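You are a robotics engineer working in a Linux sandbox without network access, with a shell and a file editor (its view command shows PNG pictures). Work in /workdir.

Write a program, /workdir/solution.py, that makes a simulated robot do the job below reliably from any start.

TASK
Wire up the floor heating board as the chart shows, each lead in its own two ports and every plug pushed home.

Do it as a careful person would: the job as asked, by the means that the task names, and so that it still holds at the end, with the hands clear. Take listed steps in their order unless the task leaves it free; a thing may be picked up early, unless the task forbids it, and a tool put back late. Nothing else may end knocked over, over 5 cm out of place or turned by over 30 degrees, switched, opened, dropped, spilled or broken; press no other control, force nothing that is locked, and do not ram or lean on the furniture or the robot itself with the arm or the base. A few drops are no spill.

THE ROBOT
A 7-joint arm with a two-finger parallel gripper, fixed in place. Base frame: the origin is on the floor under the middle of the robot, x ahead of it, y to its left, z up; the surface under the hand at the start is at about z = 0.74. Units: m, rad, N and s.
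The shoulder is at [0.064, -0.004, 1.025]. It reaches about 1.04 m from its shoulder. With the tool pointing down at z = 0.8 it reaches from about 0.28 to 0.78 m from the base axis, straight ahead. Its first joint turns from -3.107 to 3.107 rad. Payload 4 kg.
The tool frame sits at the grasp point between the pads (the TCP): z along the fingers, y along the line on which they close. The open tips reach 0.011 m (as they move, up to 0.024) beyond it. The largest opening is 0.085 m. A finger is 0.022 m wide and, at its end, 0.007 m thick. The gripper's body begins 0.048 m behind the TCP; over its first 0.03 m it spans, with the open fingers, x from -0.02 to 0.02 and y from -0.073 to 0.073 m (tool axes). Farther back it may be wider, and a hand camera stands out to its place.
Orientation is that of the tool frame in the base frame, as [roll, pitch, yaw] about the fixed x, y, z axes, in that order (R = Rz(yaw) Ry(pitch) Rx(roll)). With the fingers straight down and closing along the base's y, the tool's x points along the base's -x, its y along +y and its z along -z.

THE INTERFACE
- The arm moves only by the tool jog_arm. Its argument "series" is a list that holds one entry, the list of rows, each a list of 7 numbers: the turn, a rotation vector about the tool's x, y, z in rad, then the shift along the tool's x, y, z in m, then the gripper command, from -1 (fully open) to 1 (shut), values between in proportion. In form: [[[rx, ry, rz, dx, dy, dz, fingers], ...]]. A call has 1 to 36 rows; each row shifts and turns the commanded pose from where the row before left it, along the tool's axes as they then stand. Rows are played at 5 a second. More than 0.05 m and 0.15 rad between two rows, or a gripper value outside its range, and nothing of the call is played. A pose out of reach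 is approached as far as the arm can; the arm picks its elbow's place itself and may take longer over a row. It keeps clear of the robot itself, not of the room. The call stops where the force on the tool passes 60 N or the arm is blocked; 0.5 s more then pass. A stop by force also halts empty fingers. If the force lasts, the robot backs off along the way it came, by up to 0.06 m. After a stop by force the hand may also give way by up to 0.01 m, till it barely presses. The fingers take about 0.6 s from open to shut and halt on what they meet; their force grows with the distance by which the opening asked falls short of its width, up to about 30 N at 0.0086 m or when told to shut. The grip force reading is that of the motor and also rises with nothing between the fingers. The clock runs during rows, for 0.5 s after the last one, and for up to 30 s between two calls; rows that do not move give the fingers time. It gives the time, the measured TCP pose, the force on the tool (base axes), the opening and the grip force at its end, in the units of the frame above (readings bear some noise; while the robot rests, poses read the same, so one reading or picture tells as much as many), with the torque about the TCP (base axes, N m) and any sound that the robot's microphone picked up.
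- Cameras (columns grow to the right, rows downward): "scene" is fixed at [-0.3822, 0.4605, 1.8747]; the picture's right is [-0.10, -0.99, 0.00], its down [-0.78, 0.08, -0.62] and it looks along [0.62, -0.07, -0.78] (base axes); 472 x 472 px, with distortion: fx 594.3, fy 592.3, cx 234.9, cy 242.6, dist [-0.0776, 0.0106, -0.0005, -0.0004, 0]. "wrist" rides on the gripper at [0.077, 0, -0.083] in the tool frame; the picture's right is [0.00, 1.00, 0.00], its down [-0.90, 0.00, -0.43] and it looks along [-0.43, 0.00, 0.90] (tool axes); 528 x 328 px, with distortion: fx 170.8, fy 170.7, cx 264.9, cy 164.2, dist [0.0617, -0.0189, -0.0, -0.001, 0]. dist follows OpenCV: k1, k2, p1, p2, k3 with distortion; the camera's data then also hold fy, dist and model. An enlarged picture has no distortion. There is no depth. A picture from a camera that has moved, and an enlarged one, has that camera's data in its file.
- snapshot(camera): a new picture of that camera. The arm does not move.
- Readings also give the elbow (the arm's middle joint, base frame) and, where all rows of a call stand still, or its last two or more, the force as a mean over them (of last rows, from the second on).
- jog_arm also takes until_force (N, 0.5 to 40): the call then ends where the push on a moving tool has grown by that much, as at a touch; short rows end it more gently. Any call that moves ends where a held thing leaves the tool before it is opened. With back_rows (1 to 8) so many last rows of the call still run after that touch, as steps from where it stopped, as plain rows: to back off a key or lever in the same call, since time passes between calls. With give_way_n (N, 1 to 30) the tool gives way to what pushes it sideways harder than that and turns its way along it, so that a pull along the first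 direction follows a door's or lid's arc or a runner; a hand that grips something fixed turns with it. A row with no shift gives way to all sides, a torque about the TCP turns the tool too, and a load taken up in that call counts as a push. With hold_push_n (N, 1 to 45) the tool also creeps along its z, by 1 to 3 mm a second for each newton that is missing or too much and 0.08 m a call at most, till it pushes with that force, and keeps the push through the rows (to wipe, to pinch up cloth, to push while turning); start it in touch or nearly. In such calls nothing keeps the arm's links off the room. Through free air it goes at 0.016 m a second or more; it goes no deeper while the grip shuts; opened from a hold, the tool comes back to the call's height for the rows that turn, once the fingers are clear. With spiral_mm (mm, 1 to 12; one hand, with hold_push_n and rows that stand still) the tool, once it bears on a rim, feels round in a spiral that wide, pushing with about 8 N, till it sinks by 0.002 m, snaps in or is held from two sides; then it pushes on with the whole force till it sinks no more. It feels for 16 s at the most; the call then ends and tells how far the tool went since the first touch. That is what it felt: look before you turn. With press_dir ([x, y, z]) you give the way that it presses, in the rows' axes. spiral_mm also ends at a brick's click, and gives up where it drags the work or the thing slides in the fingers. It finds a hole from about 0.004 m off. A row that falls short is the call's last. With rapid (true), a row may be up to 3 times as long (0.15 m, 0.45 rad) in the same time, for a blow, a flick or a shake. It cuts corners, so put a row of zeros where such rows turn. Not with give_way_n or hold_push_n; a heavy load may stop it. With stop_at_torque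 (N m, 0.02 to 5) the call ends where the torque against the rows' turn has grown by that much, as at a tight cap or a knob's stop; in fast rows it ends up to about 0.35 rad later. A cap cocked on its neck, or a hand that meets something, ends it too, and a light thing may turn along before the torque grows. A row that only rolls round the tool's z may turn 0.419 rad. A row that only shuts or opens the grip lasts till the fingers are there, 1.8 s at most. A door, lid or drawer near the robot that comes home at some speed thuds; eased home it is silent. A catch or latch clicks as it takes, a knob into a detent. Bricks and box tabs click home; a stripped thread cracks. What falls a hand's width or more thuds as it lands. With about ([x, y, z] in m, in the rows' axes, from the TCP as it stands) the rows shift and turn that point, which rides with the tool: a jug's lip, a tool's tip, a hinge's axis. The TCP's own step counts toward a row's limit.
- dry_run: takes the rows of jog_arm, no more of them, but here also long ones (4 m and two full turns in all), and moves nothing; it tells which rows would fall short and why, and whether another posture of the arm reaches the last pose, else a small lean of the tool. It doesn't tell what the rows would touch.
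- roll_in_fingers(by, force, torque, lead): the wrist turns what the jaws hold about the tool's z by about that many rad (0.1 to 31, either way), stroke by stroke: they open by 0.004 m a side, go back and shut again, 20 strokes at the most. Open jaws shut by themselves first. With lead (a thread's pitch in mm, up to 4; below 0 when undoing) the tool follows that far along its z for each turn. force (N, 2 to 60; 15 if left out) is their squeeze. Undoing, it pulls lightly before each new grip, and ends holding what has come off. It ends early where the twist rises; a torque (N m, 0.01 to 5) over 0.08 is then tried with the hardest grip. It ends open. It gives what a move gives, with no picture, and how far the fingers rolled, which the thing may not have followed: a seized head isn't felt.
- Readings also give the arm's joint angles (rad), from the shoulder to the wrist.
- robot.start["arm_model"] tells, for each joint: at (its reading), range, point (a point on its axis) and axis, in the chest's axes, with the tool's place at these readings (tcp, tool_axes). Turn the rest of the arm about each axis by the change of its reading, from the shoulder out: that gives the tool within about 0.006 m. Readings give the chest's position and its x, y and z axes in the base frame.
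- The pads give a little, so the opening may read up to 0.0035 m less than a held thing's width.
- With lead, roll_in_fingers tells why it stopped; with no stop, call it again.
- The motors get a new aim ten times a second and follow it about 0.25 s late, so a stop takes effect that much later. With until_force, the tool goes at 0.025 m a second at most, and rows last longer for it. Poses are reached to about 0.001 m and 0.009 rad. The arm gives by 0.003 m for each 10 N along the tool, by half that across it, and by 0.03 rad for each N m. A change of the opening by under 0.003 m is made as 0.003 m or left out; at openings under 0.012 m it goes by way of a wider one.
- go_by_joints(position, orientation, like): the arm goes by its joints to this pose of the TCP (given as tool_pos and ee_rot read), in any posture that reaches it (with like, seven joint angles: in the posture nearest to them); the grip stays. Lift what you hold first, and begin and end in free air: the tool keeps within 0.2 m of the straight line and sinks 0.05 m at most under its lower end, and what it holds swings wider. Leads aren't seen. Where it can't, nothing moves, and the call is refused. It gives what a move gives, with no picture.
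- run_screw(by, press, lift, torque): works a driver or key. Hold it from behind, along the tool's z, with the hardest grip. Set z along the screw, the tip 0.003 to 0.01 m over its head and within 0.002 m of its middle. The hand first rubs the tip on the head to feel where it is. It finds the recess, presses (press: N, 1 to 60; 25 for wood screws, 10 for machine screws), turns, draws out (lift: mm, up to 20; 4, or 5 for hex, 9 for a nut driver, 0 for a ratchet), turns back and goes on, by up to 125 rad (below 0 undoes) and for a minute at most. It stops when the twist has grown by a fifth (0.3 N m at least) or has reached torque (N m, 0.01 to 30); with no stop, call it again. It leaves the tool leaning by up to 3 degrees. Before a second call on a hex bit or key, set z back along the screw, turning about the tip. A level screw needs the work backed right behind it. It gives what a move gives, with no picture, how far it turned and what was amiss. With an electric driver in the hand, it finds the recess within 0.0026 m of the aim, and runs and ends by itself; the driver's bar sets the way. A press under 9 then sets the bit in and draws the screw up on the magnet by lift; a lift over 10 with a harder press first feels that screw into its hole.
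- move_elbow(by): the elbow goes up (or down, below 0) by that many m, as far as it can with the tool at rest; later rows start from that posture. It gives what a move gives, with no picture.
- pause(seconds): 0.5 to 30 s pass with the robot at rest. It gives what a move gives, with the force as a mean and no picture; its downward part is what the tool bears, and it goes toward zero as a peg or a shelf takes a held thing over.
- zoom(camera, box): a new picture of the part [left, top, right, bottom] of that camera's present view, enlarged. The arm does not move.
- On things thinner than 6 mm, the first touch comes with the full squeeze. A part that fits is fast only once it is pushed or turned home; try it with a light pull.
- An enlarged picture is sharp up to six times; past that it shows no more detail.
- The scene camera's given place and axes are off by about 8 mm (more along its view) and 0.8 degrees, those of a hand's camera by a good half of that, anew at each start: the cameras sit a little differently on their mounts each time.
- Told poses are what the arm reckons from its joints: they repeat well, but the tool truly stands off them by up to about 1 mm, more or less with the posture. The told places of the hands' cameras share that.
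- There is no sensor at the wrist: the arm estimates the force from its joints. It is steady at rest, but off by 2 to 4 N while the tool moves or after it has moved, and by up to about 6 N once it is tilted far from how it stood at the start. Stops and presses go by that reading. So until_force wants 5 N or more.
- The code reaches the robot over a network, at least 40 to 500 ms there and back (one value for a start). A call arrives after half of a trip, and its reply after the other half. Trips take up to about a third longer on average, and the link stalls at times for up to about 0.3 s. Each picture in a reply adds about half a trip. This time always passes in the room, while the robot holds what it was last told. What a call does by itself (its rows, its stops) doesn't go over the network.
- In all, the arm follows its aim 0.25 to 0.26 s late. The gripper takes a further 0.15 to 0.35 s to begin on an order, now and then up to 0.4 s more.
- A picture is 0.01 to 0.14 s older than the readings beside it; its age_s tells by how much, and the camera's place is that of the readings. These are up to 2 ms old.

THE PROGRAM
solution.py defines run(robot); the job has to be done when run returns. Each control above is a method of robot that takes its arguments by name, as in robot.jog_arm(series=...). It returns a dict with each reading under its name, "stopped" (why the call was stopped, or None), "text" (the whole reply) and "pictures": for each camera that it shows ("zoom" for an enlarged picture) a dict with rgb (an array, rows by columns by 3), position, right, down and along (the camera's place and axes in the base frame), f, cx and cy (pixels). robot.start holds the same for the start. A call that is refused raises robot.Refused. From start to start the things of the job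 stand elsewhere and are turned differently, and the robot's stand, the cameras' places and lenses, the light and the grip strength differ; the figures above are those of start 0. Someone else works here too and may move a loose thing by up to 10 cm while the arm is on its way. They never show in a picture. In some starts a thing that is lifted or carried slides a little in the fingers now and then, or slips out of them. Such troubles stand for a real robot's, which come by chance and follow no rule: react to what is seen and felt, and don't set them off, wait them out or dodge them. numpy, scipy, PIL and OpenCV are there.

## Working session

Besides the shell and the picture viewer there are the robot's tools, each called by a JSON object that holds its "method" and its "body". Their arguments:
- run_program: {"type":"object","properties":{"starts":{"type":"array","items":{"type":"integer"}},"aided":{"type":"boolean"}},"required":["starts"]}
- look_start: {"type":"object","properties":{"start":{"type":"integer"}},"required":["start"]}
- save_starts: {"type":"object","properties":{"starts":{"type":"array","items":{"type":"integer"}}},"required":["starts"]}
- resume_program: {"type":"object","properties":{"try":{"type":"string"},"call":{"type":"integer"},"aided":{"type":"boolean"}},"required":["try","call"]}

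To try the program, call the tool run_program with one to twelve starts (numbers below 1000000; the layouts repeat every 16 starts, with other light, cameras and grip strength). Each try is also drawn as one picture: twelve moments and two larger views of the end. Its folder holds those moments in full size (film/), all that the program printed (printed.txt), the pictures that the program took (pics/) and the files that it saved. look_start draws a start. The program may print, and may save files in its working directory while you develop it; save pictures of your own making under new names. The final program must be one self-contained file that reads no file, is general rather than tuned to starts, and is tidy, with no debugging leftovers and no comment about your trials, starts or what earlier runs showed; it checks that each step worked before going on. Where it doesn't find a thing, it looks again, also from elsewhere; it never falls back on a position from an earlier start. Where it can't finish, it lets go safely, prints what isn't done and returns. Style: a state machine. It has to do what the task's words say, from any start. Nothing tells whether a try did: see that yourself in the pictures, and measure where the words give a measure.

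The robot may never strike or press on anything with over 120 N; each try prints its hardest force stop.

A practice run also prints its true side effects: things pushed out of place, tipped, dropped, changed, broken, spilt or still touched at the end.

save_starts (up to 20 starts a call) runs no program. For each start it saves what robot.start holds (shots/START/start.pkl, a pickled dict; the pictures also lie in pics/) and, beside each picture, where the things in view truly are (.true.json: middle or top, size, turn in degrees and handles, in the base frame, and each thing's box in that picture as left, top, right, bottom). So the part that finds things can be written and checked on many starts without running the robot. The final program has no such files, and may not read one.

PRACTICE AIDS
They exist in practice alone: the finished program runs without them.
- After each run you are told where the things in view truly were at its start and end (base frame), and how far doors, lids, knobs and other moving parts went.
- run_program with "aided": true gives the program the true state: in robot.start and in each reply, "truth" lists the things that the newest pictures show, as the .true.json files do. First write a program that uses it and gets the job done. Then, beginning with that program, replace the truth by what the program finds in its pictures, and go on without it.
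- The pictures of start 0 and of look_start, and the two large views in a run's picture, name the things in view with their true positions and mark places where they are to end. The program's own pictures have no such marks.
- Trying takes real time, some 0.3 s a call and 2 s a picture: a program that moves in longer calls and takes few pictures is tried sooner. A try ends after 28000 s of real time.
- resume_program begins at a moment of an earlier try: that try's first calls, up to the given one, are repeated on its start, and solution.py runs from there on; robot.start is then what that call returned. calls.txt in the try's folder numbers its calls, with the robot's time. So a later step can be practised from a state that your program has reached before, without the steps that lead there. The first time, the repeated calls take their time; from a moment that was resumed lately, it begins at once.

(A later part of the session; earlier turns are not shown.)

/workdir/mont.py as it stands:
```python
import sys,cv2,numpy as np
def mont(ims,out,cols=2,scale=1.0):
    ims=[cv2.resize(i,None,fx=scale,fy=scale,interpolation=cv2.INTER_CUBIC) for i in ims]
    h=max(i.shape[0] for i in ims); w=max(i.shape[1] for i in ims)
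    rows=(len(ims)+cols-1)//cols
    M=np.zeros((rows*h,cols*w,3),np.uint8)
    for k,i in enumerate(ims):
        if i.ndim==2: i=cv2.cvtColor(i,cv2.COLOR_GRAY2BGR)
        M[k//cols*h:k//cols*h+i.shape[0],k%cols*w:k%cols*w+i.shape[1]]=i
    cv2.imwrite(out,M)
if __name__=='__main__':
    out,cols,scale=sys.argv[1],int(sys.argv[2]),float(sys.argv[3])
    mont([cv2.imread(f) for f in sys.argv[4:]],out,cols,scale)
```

```bash
cd /workdir; grep -v "0.511, 0.30" runs/005_start8/printed.txt | sed "s/'name': 'yellow plug', //; s/'size': .0.016, 0.016, 0.048.,//" | head -48; python3 - <<'EOF'
import pickle,cv2
from mont import mont
V=pickle.load(open('runs/005_start8/views.pkl','rb'))
ims=[v['pictures']['zoom']['rgb'][...,::-1][:328] for v in V]
mont(ims,'v/a.png',3,1)
EOF
```

```text
go err [-0.2  0.7  0.3] [-0.0004 -0.0004  0.0071] None [-1.7, 2.0, 1.5] 0.0473 15.6 []
    {'centre': [0.434, 0.384, 0.748],  'yaw': -47.0, 'tilt': 90, 'foot_top_z': [0.74, 0.756]}
go err [-0.8  0.3  0.8] [ 0.0018 -0.0011 -0.0019] None [-2.3, 1.3, 3.1] 0.0473 17.3 []
    {'centre': [0.434, 0.384, 0.748],  'yaw': -47.0, 'tilt': 90, 'foot_top_z': [0.74, 0.756]}
go err [ 0.7 -0.9 -0.5] [ 0.0032 -0.0025 -0.0039] None [-1.8, 2.4, 2.2] 0.0159 19.4 []
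    {'centre': [0.434, 0.383, 0.748],  'yaw': -47.0, 'tilt': 90, 'foot_top_z': [0.74, 0.756]}
time: 19.4
tool_pos: [0.4347, 0.3831, 0.766]
ee_rot: [3.141, 0.004, -2.395]
force: [-1.8, 2.4, 2.2]
mean force: [-1.85, 2.27, 2.13]
torque: [-0.35, -0.24, -0.06]
finger_gap: 0.0159
finger_force: 30.3
joint angles: [0.564, 0.902, -0.407, 1.511, -2.702, -0.819, -0.387]
elbow: [0.341, 0.1699, 1.2879]
joints allow a turn about the tool's z of: [2.793, -3.84]
chest position: [0.0, 0.0, 1.0248]
chest axes: [[1.0, 0.0, 0.0], [0.0, 1.0, 0.0], [0.0, 0.0, 1.0]]
go err [ 0.   0.9 -0.4] [-0.0043  0.0055 -0.0019] None [-1.5, 0.9, 1.2] 0.0159 21.3 []
    {'centre': [0.434, 0.385, 0.786],  'yaw': -47.0, 'tilt': 90, 'foot_top_z': [0.778, 0.794]}
    {'centre': [0.434, 0.385, 0.786],  'yaw': -47.0, 'tilt': 90, 'foot_top_z': [0.778, 0.794]}
go err [-0.5 -0.5  0.2] [ 0.0061 -0.0038 -0.0005] None [-1.4, 2.5, 0.4] 0.0159 23.3 []
    {'centre': [0.423, 0.438, 0.787],  'yaw': -45.0, 'tilt': 90, 'foot_top_z': [0.779, 0.795]}
go err [ 0.2 -0.1  0.1] [-0.0025 -0.0025  0.0005] None [-0.4, 1.1, 0.0] 0.0159 24.6 []
    {'centre': [0.432, 0.446, 0.787],  'yaw': -45.0, 'tilt': 90, 'foot_top_z': [0.779, 0.795]}
0 [-26.   -0.1  -0.6] [-3.138, -0.001, -2.355] F [-0.7  0.9  0.1] 0.0159 [] None
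1 [-24.2   0.4  -0.1] [-3.138, 0.0, -2.355] F [-1.7  0.9 -0.3] 0.0159 [] None
2 [-22.6  -0.2  -0.8] [-3.138, -0.001, -2.356] F [ 0.   0.2 -0.9] 0.0159 [] None
    {'centre': [0.436, 0.45, 0.786],  'yaw': -45.0, 'tilt': 88, 'foot_top_z': [0.777, 0.794]}
3 [-21.2  -0.4  -0.6] [-3.138, -0.004, -2.354] F [-2.6  0.9 -1.7] 0.0159 [] None
4 [-20.   -0.3  -0.7] [-3.136, -0.005, -2.356] F [-3.7  0.9 -1.3] 0.0159 [] None
5 [-19.2  -0.2  -0.7] [-3.136, -0.007, -2.356] F [-5.6  0.5 -0.5] 0.0159 [] None
    {'centre': [0.438, 0.453, 0.786],  'yaw': -45.0, 'tilt': 88, 'foot_top_z': [0.777, 0.795]}
6 [-18.5  -0.2  -0.7] [-3.136, -0.009, -2.356] F [-7.3  0.1 -0.1] 0.0159 [] None
7 [-17.3  -0.2  -0.6] [-3.136, -0.012, -2.356] F [-8.9  0.5  0.7] 0.0159 [] None
8 [-15.4  -0.2  -0.6] [-3.136, -0.012, -2.356] F [-9.5  1.6  0.9] 0.0159 [] None
    {'centre': [0.441, 0.455, 0.786],  'yaw': -45.0, 'tilt': 88, 'foot_top_z': [0.777, 0.795]}
9 [-13.9  -0.1  -0.8] [-3.136, -0.012, -2.356] F [-9.4  0.7  1.5] 0.0159 ['heard: snap'] None
10 [-13.5  -0.1  -0.8] [-3.136, -0.012, -2.356] F [-13.4   0.8   2.9] 0.0159 [] None
11 [-13.5  -0.1  -0.8] [-3.136, -0.014, -2.356] F [-16.1  -0.    3.7] 0.0159 [] None
    {'centre': [0.442, 0.456, 0.786],  'yaw': -45.0, 'tilt': 88, 'foot_top_z': [0.777, 0.795]}
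time: 40.6
tool_pos: [0.4426, 0.4566, 0.8036]
ee_rot: [-3.136, -0.014, -2.356]
force: [-11.4, -11.4, 3.6]
mean force: [-11.39, -11.42, 3.66]
torque: [-0.37, -0.16, 0.01]
```

View /workdir/v/a.png

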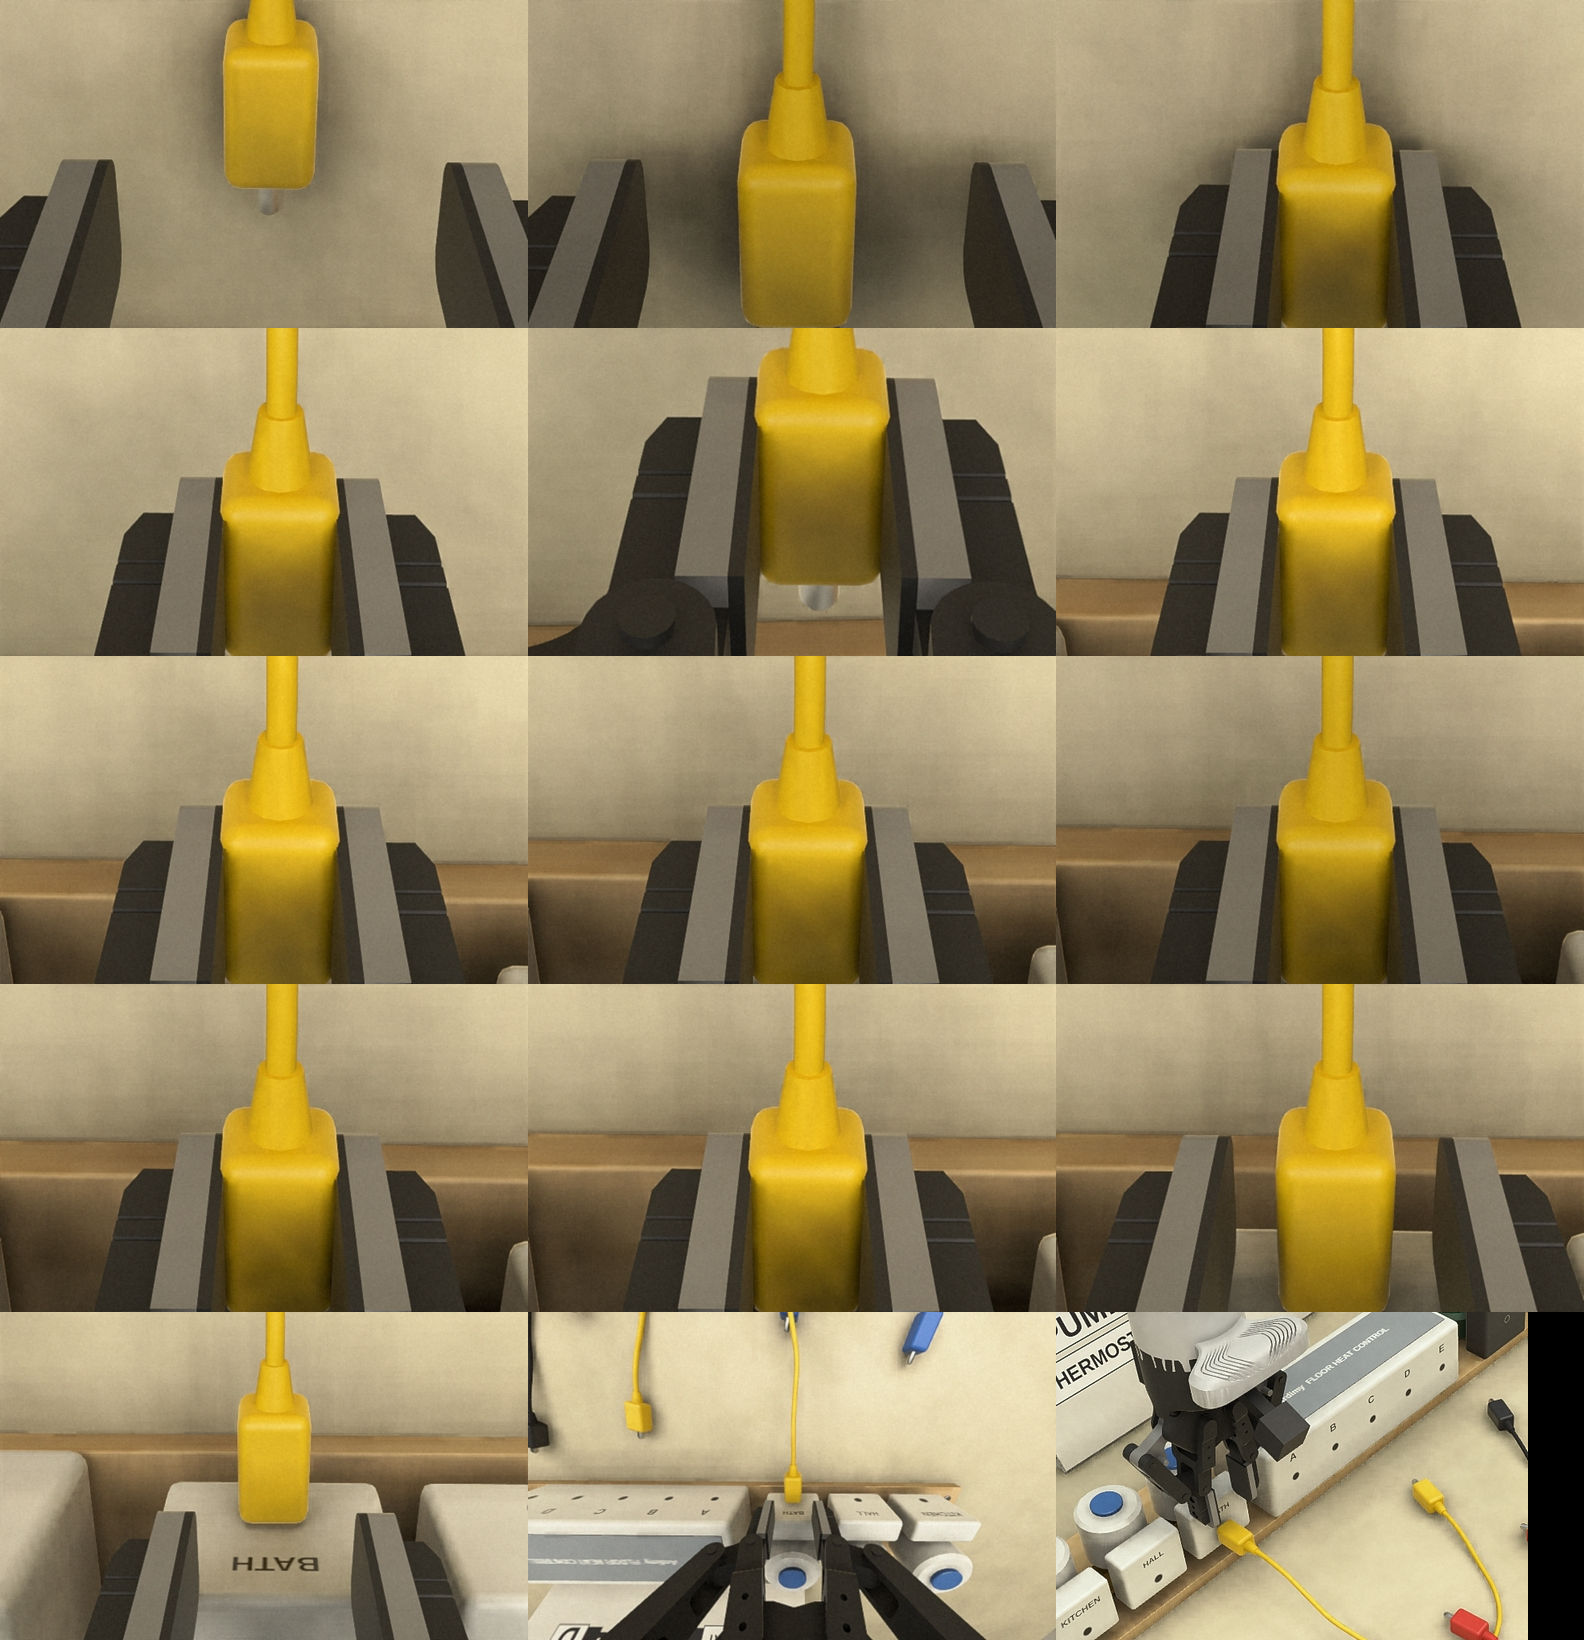

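```bash
cd /workdir; cat > lib0.py <<'EOF'
import numpy as np, cv2, pickle
from scipy.spatial.transform import Rotation as Rot
def pose(r):
    return np.array(r['tool_pos'],float), Rot.from_euler('xyz', r['ee_rot']).as_matrix()
def down(yaw, pitch=0.0):
    f=np.array([np.cos(yaw),np.sin(yaw),0]); z=np.array([0,0,-1.0])
    zz=z*np.cos(pitch)+f*np.sin(pitch); xx=-f*np.cos(pitch)+z*np.sin(pitch)
    return np.column_stack([xx,np.cross(zz,xx),zz])
class Arm:
    def __init__(s,robot):
        s.r=robot; s.last=robot.start; s.g=-1.0; s.sync()
    def sync(s): s.p,s.R=pose(s.last)
    def go(s,p,R,g=None,step=0.04,turn=0.12,rest=1,quiet=False,**kw):
        if g is not None: s.g=g
        p0,R0=s.p,s.R; p=np.array(p,float)
        rv=Rot.from_matrix(R0.T@R).as_rotvec()
        n=int(max(1,np.ceil(np.linalg.norm(p-p0)/step),np.ceil(np.linalg.norm(rv)/turn)))
        rows=[];Rc=R0
        for i in range(n):
            rows.append([*(rv/n),*(Rc.T@(p-p0)/n),s.g]); Rc=Rc@Rot.from_rotvec(rv/n).as_matrix()
        rows+=[[0,0,0,0,0,0,s.g]]*rest
        rows=[[float(v) for v in r] for r in rows]
        for i in range(0,len(rows),36):
            s.last=s.r.jog_arm(series=[rows[i:i+36]],**kw)
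        p1,R1=pose(s.last); s.p,s.R=p,R
        if s.last['stopped']: s.sync()
        if not quiet: print('go err',np.round((p1-p)*1000,1),np.round(Rot.from_matrix(R1@R.T).as_rotvec(),4),s.last['stopped'],s.last['force'],s.last['finger_gap'],s.last['time'],s.last.get('heard'))
        return s.last
EOF
cat lib0.py > solution.py; cat >> solution.py <<'EOF'
def run(robot):
    a=Arm(robot); views=[]
    def Z(box,cam='wrist'):
        r=robot.zoom(camera=cam,box=box); views.append(r)
        for t in r.get('truth',[]):
            if t['name']=='yellow plug' and t['centre'][1]>0.35: print('   ',t['centre'],t['yaw'],t['tilt'])
        return r
    yaw=np.radians(45.04)
    f=np.array([np.cos(yaw),np.sin(yaw),0]); l=np.array([-f[1],f[0],0]); up=np.array([0,0,1.])
    c=np.array([0.5723,0.3461,0.7859])
    p=c-0.15*f+[0,0,0.24]; R=down(yaw)
    q=robot.start['joint angles']
    a.last=robot.go_by_joints(position=list(p),orientation=list(Rot.from_matrix(R).as_euler('xyz')),like=[q[0],q[1],q[2],q[3],-2.8,-q[5],0.0]); a.sync()
    B=[208,168,320,238]
    x,y,ya=0.434,0.384,43
    Rg=down(np.radians(ya))
    a.go([x,y,0.80],Rg,g=-0.1)
    a.go([x,y,0.7665],Rg,step=0.012)
    a.go([x,y,0.7665],Rg,g=1,rest=3)
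    a.go([x,y,0.8045],Rg,step=0.012); Z(B)
    port=c+0.170*l+[0,0,0.0185]
    def show(tag):
        r=a.last; d=np.array(r['tool_pos'])-port; F=r.get('mean force',r['force'])
        print(tag,np.round([d@f*1000,d@l*1000,d[2]*1000],1),'F',np.round([np.dot(F,f),np.dot(F,l),F[2]],1),r['finger_gap'],r.get('heard'),r['stopped'])
    a.go(port-0.045*f,R,step=0.02); Z([208,190,320,260])
    for dl,dz in ((1,0),(1.5,0),(2,0),(3,0),(-1.5,0),(-2.5,0),(0,1.2),(0,2),(0,-1.2),(0,-2)):
        o=port+dl*l/1000+dz*up/1000
        a.go(o-0.029*f,R,step=0.01,quiet=True); show(f'-- {dl} {dz}')
        a.go(o-0.017*f,R,step=0.003,rest=2,quiet=True); show('   in'); Z(B)
        a.go(o-0.029*f,R,step=0.004,quiet=True); show('   out')
    o=port+0.003*l+0.002*up
    a.go(o-0.029*f,R,step=0.01,quiet=True); show('pre')
    a.go(o-0.010*f,R,step=0.003,rest=0,until_force=6); show('touch'); print(a.last['text'])
    a.go(a.p-0.004*f,R,step=0.003); show('back 4')
    a.go(o-0.025*f,R,step=0.003); show('pre')
    r=robot.jog_arm(series=[[[0,0,0,0,0,0,1]]*10],hold_push_n=20,spiral_mm=5,press_dir=[-1,0,0]); a.last=r; a.sync(); print(r['text']); show('spiral'); Z(B)
    a.go(a.p,a.R,rest=3); show('rest')
    for i in range(6):
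        a.go(a.p-0.002*f,a.R,rest=2,quiet=True); show('pull')
    Z(B)
    pickle.dump(views,open('views.pkl','wb'))
EOF
```

```text
(no output)
```

{"method": "run_program", "body": {"starts": [8], "aided": true}}

```text
start 8: the program ran to its end; ended at 93 s after 62 calls; force stops 0; side effects: fh yellow lead a is still touched; picture: runs/006_start8/film.png
truly, at the start (base frame, m): red lead middle [0.344, 0.161, 0.738]; red plug middle [0.368, 0.28, 0.748], turned -39.0 degrees; red plug middle [0.456, 0.21, 0.748], turned -39.0 degrees; blue lead middle [0.215, 0.335, 0.742]; blue plug middle [0.275, 0.441, 0.748], turned -57.0 degrees; blue plug middle [0.337, 0.348, 0.748], turned -57.0 degrees; yellow lead middle [0.393, 0.268, 0.743]; yellow plug middle [0.434, 0.384, 0.748], turned -47.0 degrees; yellow plug middle [0.511, 0.301, 0.748], turned -47.0 degrees; green lead middle [0.624, 0.011, 0.743]; green plug middle [0.722, 0.083, 0.748], turned -81.0 degrees; green plug middle [0.74, -0.028, 0.748], turned -81.0 degrees; black lead middle [0.524, 0.142, 0.743]; black plug middle [0.609, 0.23, 0.748], turned -71.0 degrees; black plug middle [0.645, 0.124, 0.748], turned -71.0 degrees
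truly, at the end (base frame, m): red lead middle [0.344, 0.161, 0.738]; red plug middle [0.368, 0.28, 0.748], turned -39.0 degrees; red plug middle [0.456, 0.21, 0.748], turned -39.0 degrees; blue lead middle [0.215, 0.335, 0.742]; blue plug middle [0.275, 0.441, 0.748], turned -57.0 degrees; blue plug middle [0.337, 0.348, 0.748], turned -57.0 degrees; yellow lead middle [0.381, 0.321, 0.757]; yellow plug middle [0.432, 0.445, 0.787], turned -44.0 degrees; yellow plug middle [0.511, 0.304, 0.748], turned -66.0 degrees; green lead middle [0.624, 0.011, 0.743]; green plug middle [0.722, 0.083, 0.748], turned -81.0 degrees; green plug middle [0.74, -0.028, 0.748], turned -81.0 degrees; black lead middle [0.524, 0.142, 0.743]; black plug middle [0.609, 0.23, 0.748], turned -71.0 degrees; black plug middle [0.645, 0.124, 0.748], turned -71.0 degrees; wiring chart middle [0.789, 0.536, 0.873], turned -45.0 degrees
along as the tool got [-3.4, 0.3, -0.2] 0.0159 74.7 None
touch [-23.2   3.4   2.7] F [-2.2  2.6 -0.2] 0.0159 None stopped in row 5: the force on the tool changed by as much as was asked; the commanded pose now lies on the row's line, as far along as the tool got
time: 74.7
tool_pos: [0.4332, 0.4522, 0.8071]
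ee_rot: [-3.142, 0.002, -2.355]
force: [-3.4, 0.3, -0.2]
torque: [-0.21, -0.19, -0.02]
finger_gap: 0.0159
finger_force: 30.9
joint angles: [0.632, 0.948, -0.506, 1.267, -2.667, -1.04, -0.41]
elbow: [0.338, 0.1963, 1.273]
joints allow a turn about the tool's z of: [2.793, -3.84]
chest position: [0.0, 0.0, 1.0248]
chest axes: [[1.0, 0.0, 0.0], [0.0, 1.0, 0.0], [0.0, 0.0, 1.0]]
stopped in row 5: the force on the tool changed by as much as was asked; the commanded pose now lies on the row's line, as far along as the tool got
go err [ 0.1  0.5 -0.1] [ 0.0017 -0.0011  0.0005] None [-2.1, 1.6, -1.1] 0.0159 76.0 None
back 4 [-26.7   3.7   2.6] F [-0.4  2.6 -1.1] 0.0159 None None
go err [0.4 0.  0.4] [ 0.0017 -0.0011  0.0005] None [-1.6, 1.9, 0.7] 0.0159 77.0 None
pre [-24.7   2.8   2.4] F [0.2 2.5 0.7] 0.0159 None None
time: 83.1
tool_pos: [0.4409, 0.4543, 0.8061]
ee_rot: [3.136, -0.06, -2.346]
force: [-2.1, 0.4, 1.2]
mean force: [-7.55, -5.03, 2.16]
torque: [-0.22, -0.33, -0.1]
finger_gap: 0.0159
finger_force: 30.9
joint angles: [0.634, 1.007, -0.525, 1.147, -2.677, -1.162, -0.361]
elbow: [0.3489, 0.2041, 1.253]
joints allow a turn about the tool's z of: [2.793, -3.665]
the tool went since the first touch: [0.0075, 0.0019, -0.0006]
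chest position: [0.0, 0.0, 1.0248]
chest axes: [[1.0, 0.0, 0.0], [0.0, 1.0, 0.0], [0.0, 0.0, 1.0]]
stopped in row 10: it sank and bears again, or is held from two sides; the commanded pose is now the measured one
spiral [-16.3  -0.6   1.7] F [-8.9  1.8  2.2] 0.0159 None stopped in row 10: it sank and bears again, or is held from two sides; the commanded pose is now the measured one
    [0.44, 0.454, 0.787] -44.0 84
go err [0. 0. 0.] [0. 0. 0.] None [-2.2, 0.4, 1.2] 0.0159 84.8 None
rest [-16.3  -0.6   1.7] F [-1.2  2.   1.2] 0.0159 None None
pull [-16.4  -0.5   1.6] F [2.  2.1 0.4] 0.0159 None None
pull [-16.4  -0.6   1.5] F [ 6.   2.9 -1.2] 0.0159 None None
pull [-16.6  -0.6   1.5] F [ 9.   3.2 -2. ] 0.0159 None None
pull [-16.7  -0.6   1.4] F [14.1  2.9 -4.4] 0.0159 None None
pull [-16.9  -0.6   1.3] F [16.3  3.  -5.2] 0.0159 None None
pull [-28.   -1.1   1.5] F [-1.   4.1  0.8] 0.0159 None None
    [0.432, 0.445, 0.787] -44.0 83
```

```bash
cd /workdir; grep -v "^joint\|^chest\|^elbow" runs/006_start8/printed.txt;  python3 - <<'EOF'
import pickle,cv2
from mont import mont
V=pickle.load(open('runs/006_start8/views.pkl','rb'))
ims=[v['pictures']['zoom']['rgb'][...,::-1][:328,130:400] for v in V]
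mont(ims,'v/a.png',5,1)
EOF
```

```text
go err [-0.2  0.7  0.3] [-0.0004 -0.0004  0.0071] None [-1.7, 2.0, 1.5] 0.0473 15.6 None
go err [-1.1  0.4 -0.1] [-0.0004 -0.0004  0.0071] None [-1.9, 3.2, 1.2] 0.0473 17.1 None
go err [-1.1  0.3  0. ] [-0.0004 -0.0004  0.0071] None [-1.9, 3.0, 1.4] 0.0159 19.2 None
go err [0.1 0.7 0.7] [ 0.0011 -0.0017  0.0051] None [-1.5, 0.0, 1.6] 0.0159 20.8 None
    [0.434, 0.385, 0.787] -46.0 90
go err [-0.3  0.2  0.6] [ 0.0018 -0.001   0.0005] None [-3.4, 0.9, 0.4] 0.0159 22.6 None
    [0.42, 0.435, 0.786] -45.0 90
-- 1 0 [-28.8   2.2   0.8] F [-1.8  2.6  0.6] 0.0159 None None
   in [-19.7  -0.3  -0.6] F [-6.2 -0.   1.6] 0.0159 None None
    [0.438, 0.452, 0.785] -45.0 90
   out [-28.6   1.6   0.9] F [-0.1  3.7 -0.9] 0.0159 None None
-- 1.5 0 [-28.8   1.5   0.5] F [ 0.   3.7 -0.9] 0.0159 None None
   in [-19.7  -0.3  -0.4] F [-3.5 -1.4  0.7] 0.0159 None None
    [0.438, 0.452, 0.785] -45.0 90
   out [-28.7   2.1   0.8] F [-0.9  0.6  2.4] 0.0159 None None
-- 2 0 [-28.8   2.2   0.6] F [-1.1  0.6  2.3] 0.0159 None None
   in [-19.5   0.   -0.5] F [-6.7 -3.4  1.4] 0.0159 None None
    [0.438, 0.453, 0.785] -45.0 90
   out [-28.9   3.3   0.7] F [-0.5  1.6  0.2] 0.0159 None None
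-- 3 0 [-29.5   4.    0.6] F [ 0.1 -0.   0. ] 0.0159 None None
   in [-22.9   3.7   0.7] F [-11.4   1.    4.6] 0.0159 None None
    [0.433, 0.453, 0.787] -45.0 89
   out [-29.5   3.6   1.1] F [-0.1  1.7  0.4] 0.0159 None None
-- -1.5 0 [-28.7  -0.6   1. ] F [-0.7  3.3  0.4] 0.0159 None None
   in [-19.6  -0.5  -0.1] F [-5.2  3.4  2.3] 0.0159 None None
    [0.438, 0.452, 0.786] -45.0 88
   out [-29.1  -0.9   1. ] F [-0.1  2.2  2.1] 0.0159 None None
-- -2.5 0 [-29.4  -2.5   0.6] F [-0.1  2.8  1.2] 0.0159 None None
   in [-19.8  -0.6   0.2] F [-3.2  3.6  0.6] 0.0159 None None
    [0.438, 0.452, 0.786] -45.0 88
   out [-28.8  -2.3   1.4] F [-0.8  0.2 -1.3] 0.0159 None None
-- 0 1.2 [-29.3   0.4   2.1] F [-0.1 -0.2 -0.7] 0.0159 None None
   in [-19.8  -0.1   0.4] F [-5.7  0.   1.1] 0.0159 None None
    [0.438, 0.452, 0.786] -45.0 88
   out [-28.7   0.5   2.7] F [0.2 2.1 1.3] 0.0159 None None
-- 0 2 [-28.9   0.4   2.3] F [0.6 1.9 1.1] 0.0159 None None
   in [-19.6  -0.2   0.7] F [-5.9  0.1 -1.9] 0.0159 None None
    [0.438, 0.452, 0.786] -45.0 87
   out [-28.7  -0.1   3. ] F [ 0.1  1.7 -0.7] 0.0159 None None
-- 0 -1.2 [-29.5   1.1  -0.4] F [ 1.9  1.1 -0.2] 0.0159 None None
   in [-19.4  -0.3   0.7] F [-5.4  0.4  4.9] 0.0159 None None
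    [0.438, 0.453, 0.786] -45.0 87
   out [-29.1   0.8  -0.5] F [0.3 0.8 0.4] 0.0159 None None
-- 0 -2 [-29.1   0.8  -0.6] F [0.4 0.8 0.4] 0.0159 None None
   in [-19.4  -0.4   0.5] F [-6.3 -0.   4.5] 0.0159 None None
    [0.438, 0.453, 0.786] -45.0 88
   out [-29.3   0.7  -1.4] F [-0.5  1.9 -0.5] 0.0159 None None
pre [-29.1   3.8   2.9] F [-0.8  2.  -0.7] 0.0159 None None
go err [-9.6 -9.1  0.7] [ 0.0017 -0.0011  0.0005] stopped in row 5: the force on the tool changed by as much as was asked; the commanded pose now lies on the row's line, as far along as the tool got [-3.4, 0.3, -0.2] 0.0159 74.7 None
touch [-23.2   3.4   2.7] F [-2.2  2.6 -0.2] 0.0159 None stopped in row 5: the force on the tool changed by as much as was asked; the commanded pose now lies on the row's line, as far along as the tool got
time: 74.7
tool_pos: [0.4332, 0.4522, 0.8071]
ee_rot: [-3.142, 0.002, -2.355]
force: [-3.4, 0.3, -0.2]
torque: [-0.21, -0.19, -0.02]
finger_gap: 0.0159
finger_force: 30.9
stopped in row 5: the force on the tool changed by as much as was asked; the commanded pose now lies on the row's line, as far along as the tool got
go err [ 0.1  0.5 -0.1] [ 0.0017 -0.0011  0.0005] None [-2.1, 1.6, -1.1] 0.0159 76.0 None
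back 4 [-26.7   3.7   2.6] F [-0.4  2.6 -1.1] 0.0159 None None
go err [0.4 0.  0.4] [ 0.0017 -0.0011  0.0005] None [-1.6, 1.9, 0.7] 0.0159 77.0 None
pre [-24.7   2.8   2.4] F [0.2 2.5 0.7] 0.0159 None None
time: 83.1
tool_pos: [0.4409, 0.4543, 0.8061]
ee_rot: [3.136, -0.06, -2.346]
force: [-2.1, 0.4, 1.2]
mean force: [-7.55, -5.03, 2.16]
torque: [-0.22, -0.33, -0.1]
finger_gap: 0.0159
finger_force: 30.9
the tool went since the first touch: [0.0075, 0.0019, -0.0006]
stopped in row 10: it sank and bears again, or is held from two sides; the commanded pose is now the measured one
spiral [-16.3  -0.6   1.7] F [-8.9  1.8  2.2] 0.0159 None stopped in row 10: it sank and bears again, or is held from two sides; the commanded pose is now the measured one
    [0.44, 0.454, 0.787] -44.0 84
go err [0. 0. 0.] [0. 0. 0.] None [-2.2, 0.4, 1.2] 0.0159 84.8 None
rest [-16.3  -0.6   1.7] F [-1.2  2.   1.2] 0.0159 None None
pull [-16.4  -0.5   1.6] F [2.  2.1 0.4] 0.0159 None None
pull [-16.4  -0.6   1.5] F [ 6.   2.9 -1.2] 0.0159 None None
pull [-16.6  -0.6   1.5] F [ 9.   3.2 -2. ] 0.0159 None None
pull [-16.7  -0.6   1.4] F [14.1  2.9 -4.4] 0.0159 None None
pull [-16.9  -0.6   1.3] F [16.3  3.  -5.2] 0.0159 None None
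pull [-28.   -1.1   1.5] F [-1.   4.1  0.8] 0.0159 None None
    [0.432, 0.445, 0.787] -44.0 83
```

View /workdir/v/a.png

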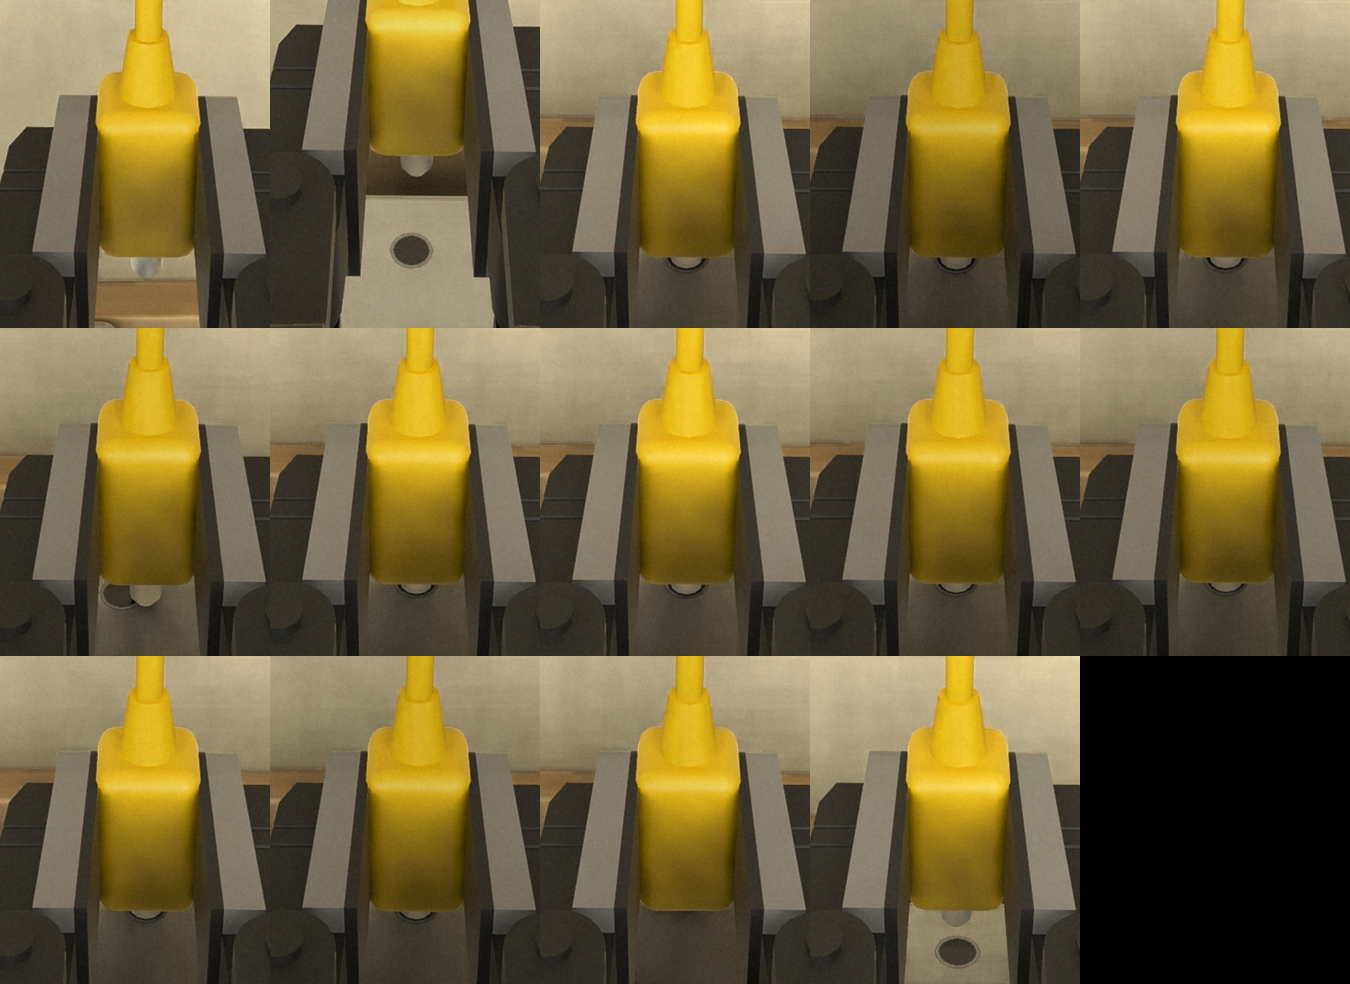

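```bash
cd /workdir; cat > t1.py <<'EOF'
import pickle,cv2,numpy as np
from scipy.spatial.transform import Rotation as Rot
from mont import mont
np.set_printoptions(precision=4,suppress=True,linewidth=170)
P,h=pickle.load(open('ba8.pkl','rb'))
V=pickle.load(open('runs/004_start8/views.pkl','rb'))
def cam(p,hh=h):
    c,R=np.array(p['position']),np.column_stack([p['right'],p['down'],p['along']]); return c+R@hh[:3],R@Rot.from_rotvec(hh[3:6]).as_matrix()
def proj(p,X,hh=h):
    c,R=cam(p,hh); x=(X-c)@R; return x[...,:2]/x[...,2:]*p['f']+[p['cx'],p['cy']]
yaw=np.radians(45.04); f=np.array([np.cos(yaw),np.sin(yaw),0]); l=np.array([-f[1],f[0],0]); up=np.array([0,0,1.]); c=P[5]
def rect(p,o,ex,ey,w,hh_,res):
    i,j=np.meshgrid(np.arange(w),np.arange(hh_)); X=o+i[...,None]*res*ex+j[...,None]*res*ey
    U=proj(p,X).astype(np.float32); return cv2.remap(p['rgb'][...,::-1],U[...,0],U[...,1],cv2.INTER_CUBIC)
ims=[]
for k in (1,5,9,14):
    im=rect(V[k]['pictures']['zoom'],c+0.36*l+0.06*up,-l,-up,1800,280,0.0004)
    for s in range(0,1800,25): cv2.line(im,(s,270),(s,279 if s%125 else 250),(0,0,255),1)
    for s in range(0,280,25): cv2.line(im,(900,s),(910,s),(0,0,255),1)
    ims.append(im)
mont(ims,'v/a.png',1,1)
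def tri(obs):
    A=np.zeros((3,3));b=np.zeros(3)
    for p,u in obs:
        cc,R=cam(p); r=R@[(u[0]-p['cx'])/p['f'],(u[1]-p['cy'])/p['f'],1]; r/=np.linalg.norm(r); M=np.eye(3)-np.outer(r,r); A+=M;b+=M@cc
    X=np.linalg.solve(A,b)-c; return np.array([X@f,X@l,X[2]+c[2]])
def blue(p):
    im=p['rgb'].astype(float); m=((im[...,2]>1.6*im[...,0])&(im[...,2]>60)).astype(np.uint8)
    n,lab,st,ce=cv2.connectedComponentsWithStats(m); return [(ce[i].round(1),st[i,4]) for i in range(1,n) if st[i,4]>10]
for k in (0,13,14): print(k,blue(V[k]['pictures']['zoom']))
EOF
python3 t1.py
```

```text
0 [(array([407.1,  41. ]), np.int32(169)), (array([367.3,  54.8]), np.int32(22)), (array([341.2, 121.7]), np.int32(111)), (array([388.9, 132.6]), np.int32(121)), (array([366.7, 227.2]), np.int32(56)), (array([396.5, 227.5]), np.int32(56))]
13 [(array([429.5,  61.2]), np.int32(915)), (array([494.4,  92.6]), np.int32(656)), (array([219.8, 252. ]), np.int32(29)), (array([270.7, 252.5]), np.int32(24))]
14 [(array([429.4, 111.8]), np.int32(92)), (array([490. , 112.9]), np.int32(133)), (array([228.8, 196.1]), np.int32(482))]
```

View /workdir/v/a.png

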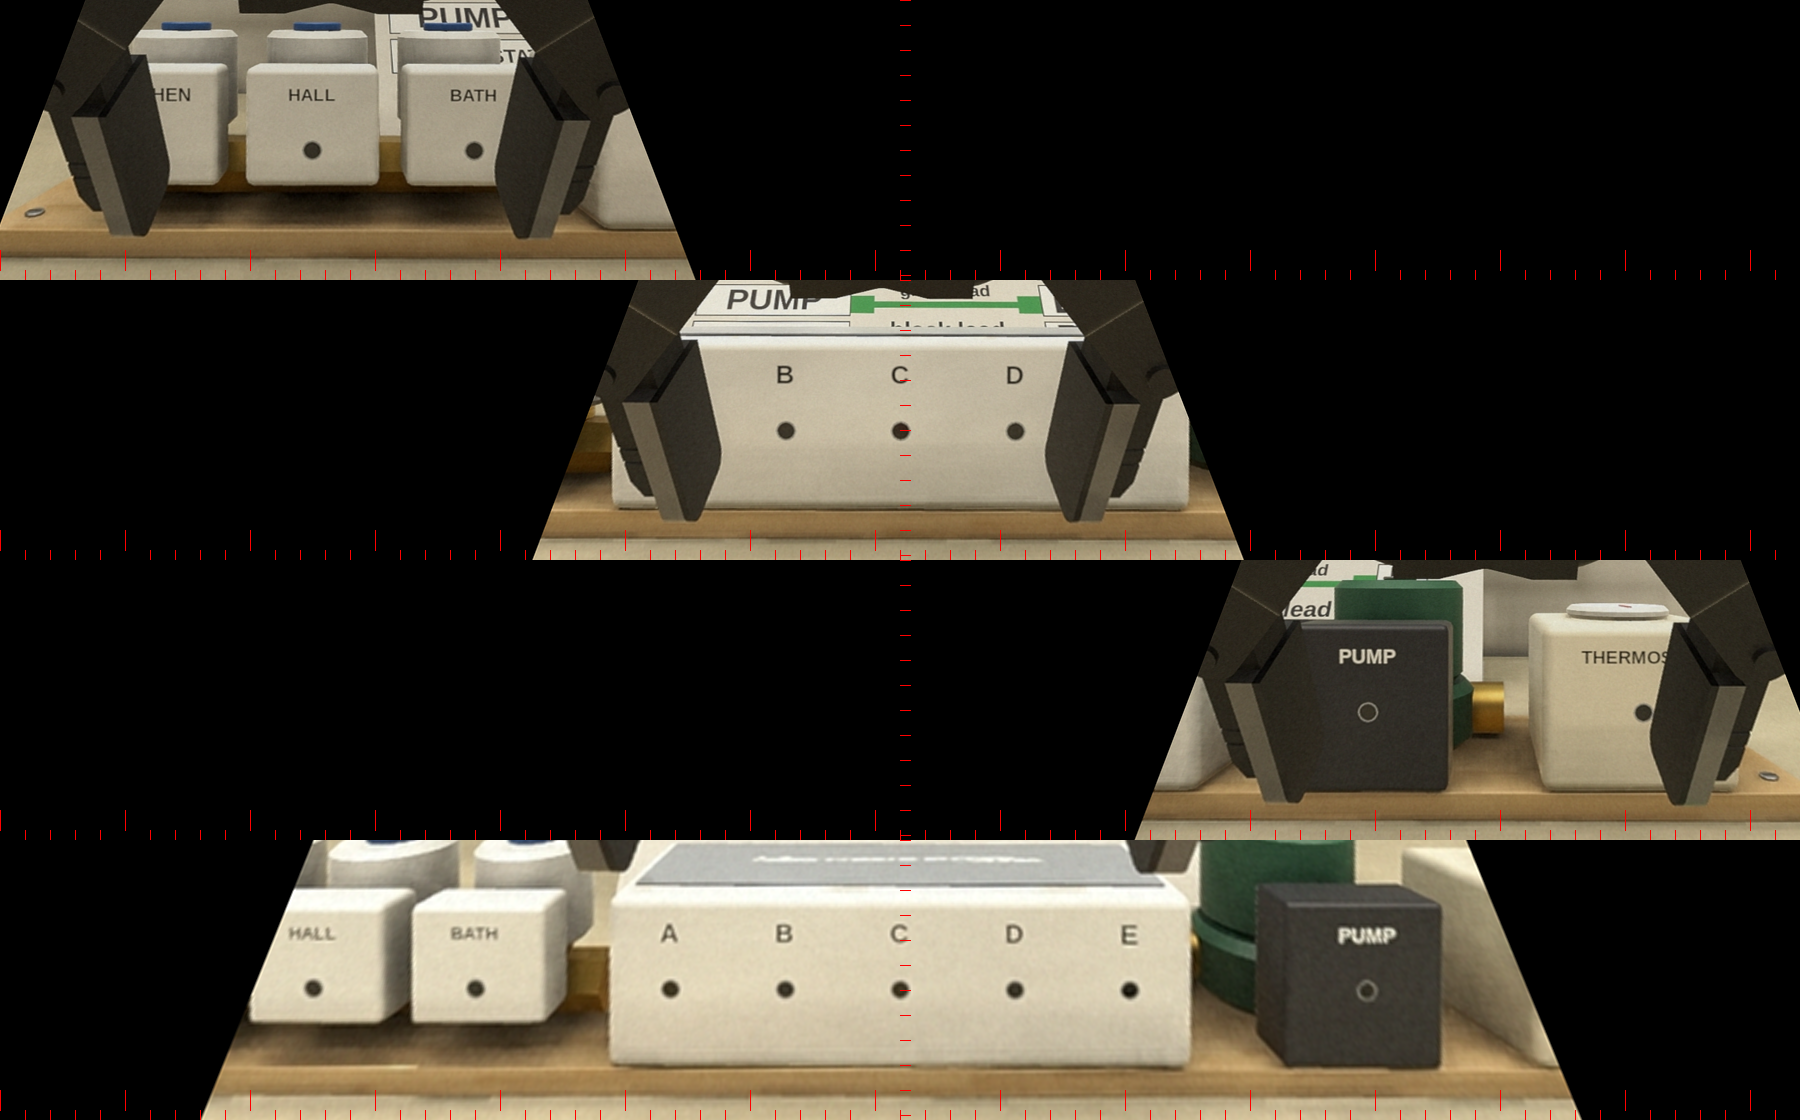

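```bash
cd /workdir; cat >> t1.py <<'EOF'
print('cap',tri([(V[0]['pictures']['zoom'],(366.7,227.2)),(V[14]['pictures']['zoom'],(490,112.9))]))
import json,glob
def load(fn):
    p=json.load(open(fn[:-4]+'.json')); p['rgb']=cv2.imread(fn)[...,::-1]; return p
V5=[v['pictures']['zoom'] for v in pickle.load(open('runs/005_start8/views.pkl','rb'))]
V3=[load(x) for x in sorted(glob.glob('runs/003_start8/pics/*zoom.png'))]
sph=np.array([[np.cos(a)*np.cos(b),np.sin(a)*np.cos(b),np.sin(b)] for a in np.linspace(0,np.pi/2,6) for b in np.linspace(0,np.pi/2,6)])
circ=np.array([[0,np.cos(a),np.sin(a)] for a in np.linspace(0,2*np.pi,32,endpoint=False)])
def parts(d):
    L,W,r,b0,b1,bl,cr=d
    body=np.vstack([(np.array([L/2-r,W/2-r,W/2-r])+r*sph)*[i,j,k] for i in(1,-1) for j in (1,-1) for k in (1,-1)])
    boot=np.vstack([circ*b0+[-L/2,0,0],circ*b1+[-L/2-bl,0,0]])
    cab=np.vstack([circ*cr+[-L/2,0,0],circ*cr+[-L/2-bl-0.008,0,0]])
    return body,boot,cab
from skimage import measure
EOF
sed -i '$d' t1.py; cat >> t1.py <<'EOF'
def sd(poly,pts):
    a=poly;b=np.roll(poly,-1,0);e=b-a;n=np.column_stack([e[:,1],-e[:,0]]);n/=np.linalg.norm(n,axis=1,keepdims=True)+1e-12
    if ((a.mean(0)-a)*n).sum(1).mean()>0:n=-n
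    return ((pts[:,None]-a)*n).sum(2).max(1)
def edge(p):
    im=p['rgb'].astype(np.float32); g=(im[...,0]-im[...,2])/(im[...,0]+im[...,2]+1)
    g=cv2.resize(g,None,fx=4,fy=4,interpolation=cv2.INTER_CUBIC)
    cs,_=cv2.findContours((g>0.45).astype(np.uint8),cv2.RETR_LIST,cv2.CHAIN_APPROX_NONE)
    return (np.vstack(cs)[::6,0]+0.5)/4-0.5
views=[V3[-1],V3[-2],V5[0],V5[1],V3[-5],V3[-4]]
from scipy.optimize import least_squares
from scipy.spatial import ConvexHull
x=np.array([0.4346,0.3846,0.748,np.radians(43),0.026,0.016,0.0025,0.0045,0.0033,0.012,0.002]+[0]*18)
def res(x,E,ret=False):
    R=Rot.from_euler('z',x[3]).as_matrix(); out=[]
    for k,(p,e) in enumerate(zip(views,E)):
        t=x[:3]+x[11+3*k:14+3*k]
        U=[proj(p,q@R.T+t) for q in parts(x[4:11])]; H=[u[ConvexHull(u).vertices] for u in U]
        d=np.min([sd(h_,e) for h_ in H],axis=0)
        if ret:
            ax=proj(p,np.array([[-0.03,0,0],[0,0,0]])@R.T+t); out.append((np.abs(d)<6)&((e-ax[0])@(ax[1]-ax[0])>0)&(e[:,1]>2)&(e[:,1]<325)&(e[:,0]<525))
        else: out.append(d)
    return out if ret else np.concatenate(out+[x[11:]/0.0003*3])
E0=[edge(p) for p in views]
for it in range(3):
    E=[e[m] for e,m in zip(E0,res(x,E0,True))]
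    s=least_squares(res,x,args=(E,),loss='soft_l1',f_scale=0.5,x_scale=0.001,max_nfev=30); x=s.x
    print([len(e) for e in E],x[:3],np.degrees(x[3]),x[4:11]*1000,np.median(np.abs(s.fun)))
print(x[11:].reshape(-1,3)*1000)
EOF
python3 t1.py | tail -11
```

```text
14 [(array([429.4, 111.8]), np.int32(92)), (array([490. , 112.9]), np.int32(133)), (array([228.8, 196.1]), np.int32(482))]
cap [0.0469 0.2341 0.8359]
[238, 235, 305, 421, 138, 92] [0.4345 0.3843 0.7481] 42.86988194088369 [27.5838 15.6193  2.9162  4.6614  2.9641 10.1046  1.9719] 0.18079393481421668
[240, 235, 305, 430, 139, 92] [0.4345 0.3843 0.7481] 42.86735206320451 [27.5854 15.6196  2.9169  4.6666  2.9624 10.0871  1.9731] 0.18235068449815373
[240, 235, 305, 430, 139, 92] [0.4345 0.3843 0.7481] 42.86735206320451 [27.5854 15.6196  2.9169  4.6666  2.9624 10.0871  1.9731] 0.18235068449815373
[[-0.3578  0.3712  0.0212]
 [ 0.1242 -0.0613 -0.0793]
 [ 0.008  -0.0567 -0.0203]
 [-0.013  -0.2796  0.6566]
 [-0.0444  0.1035 -0.2148]
 [ 0.0713  0.0393  0.0687]]
```

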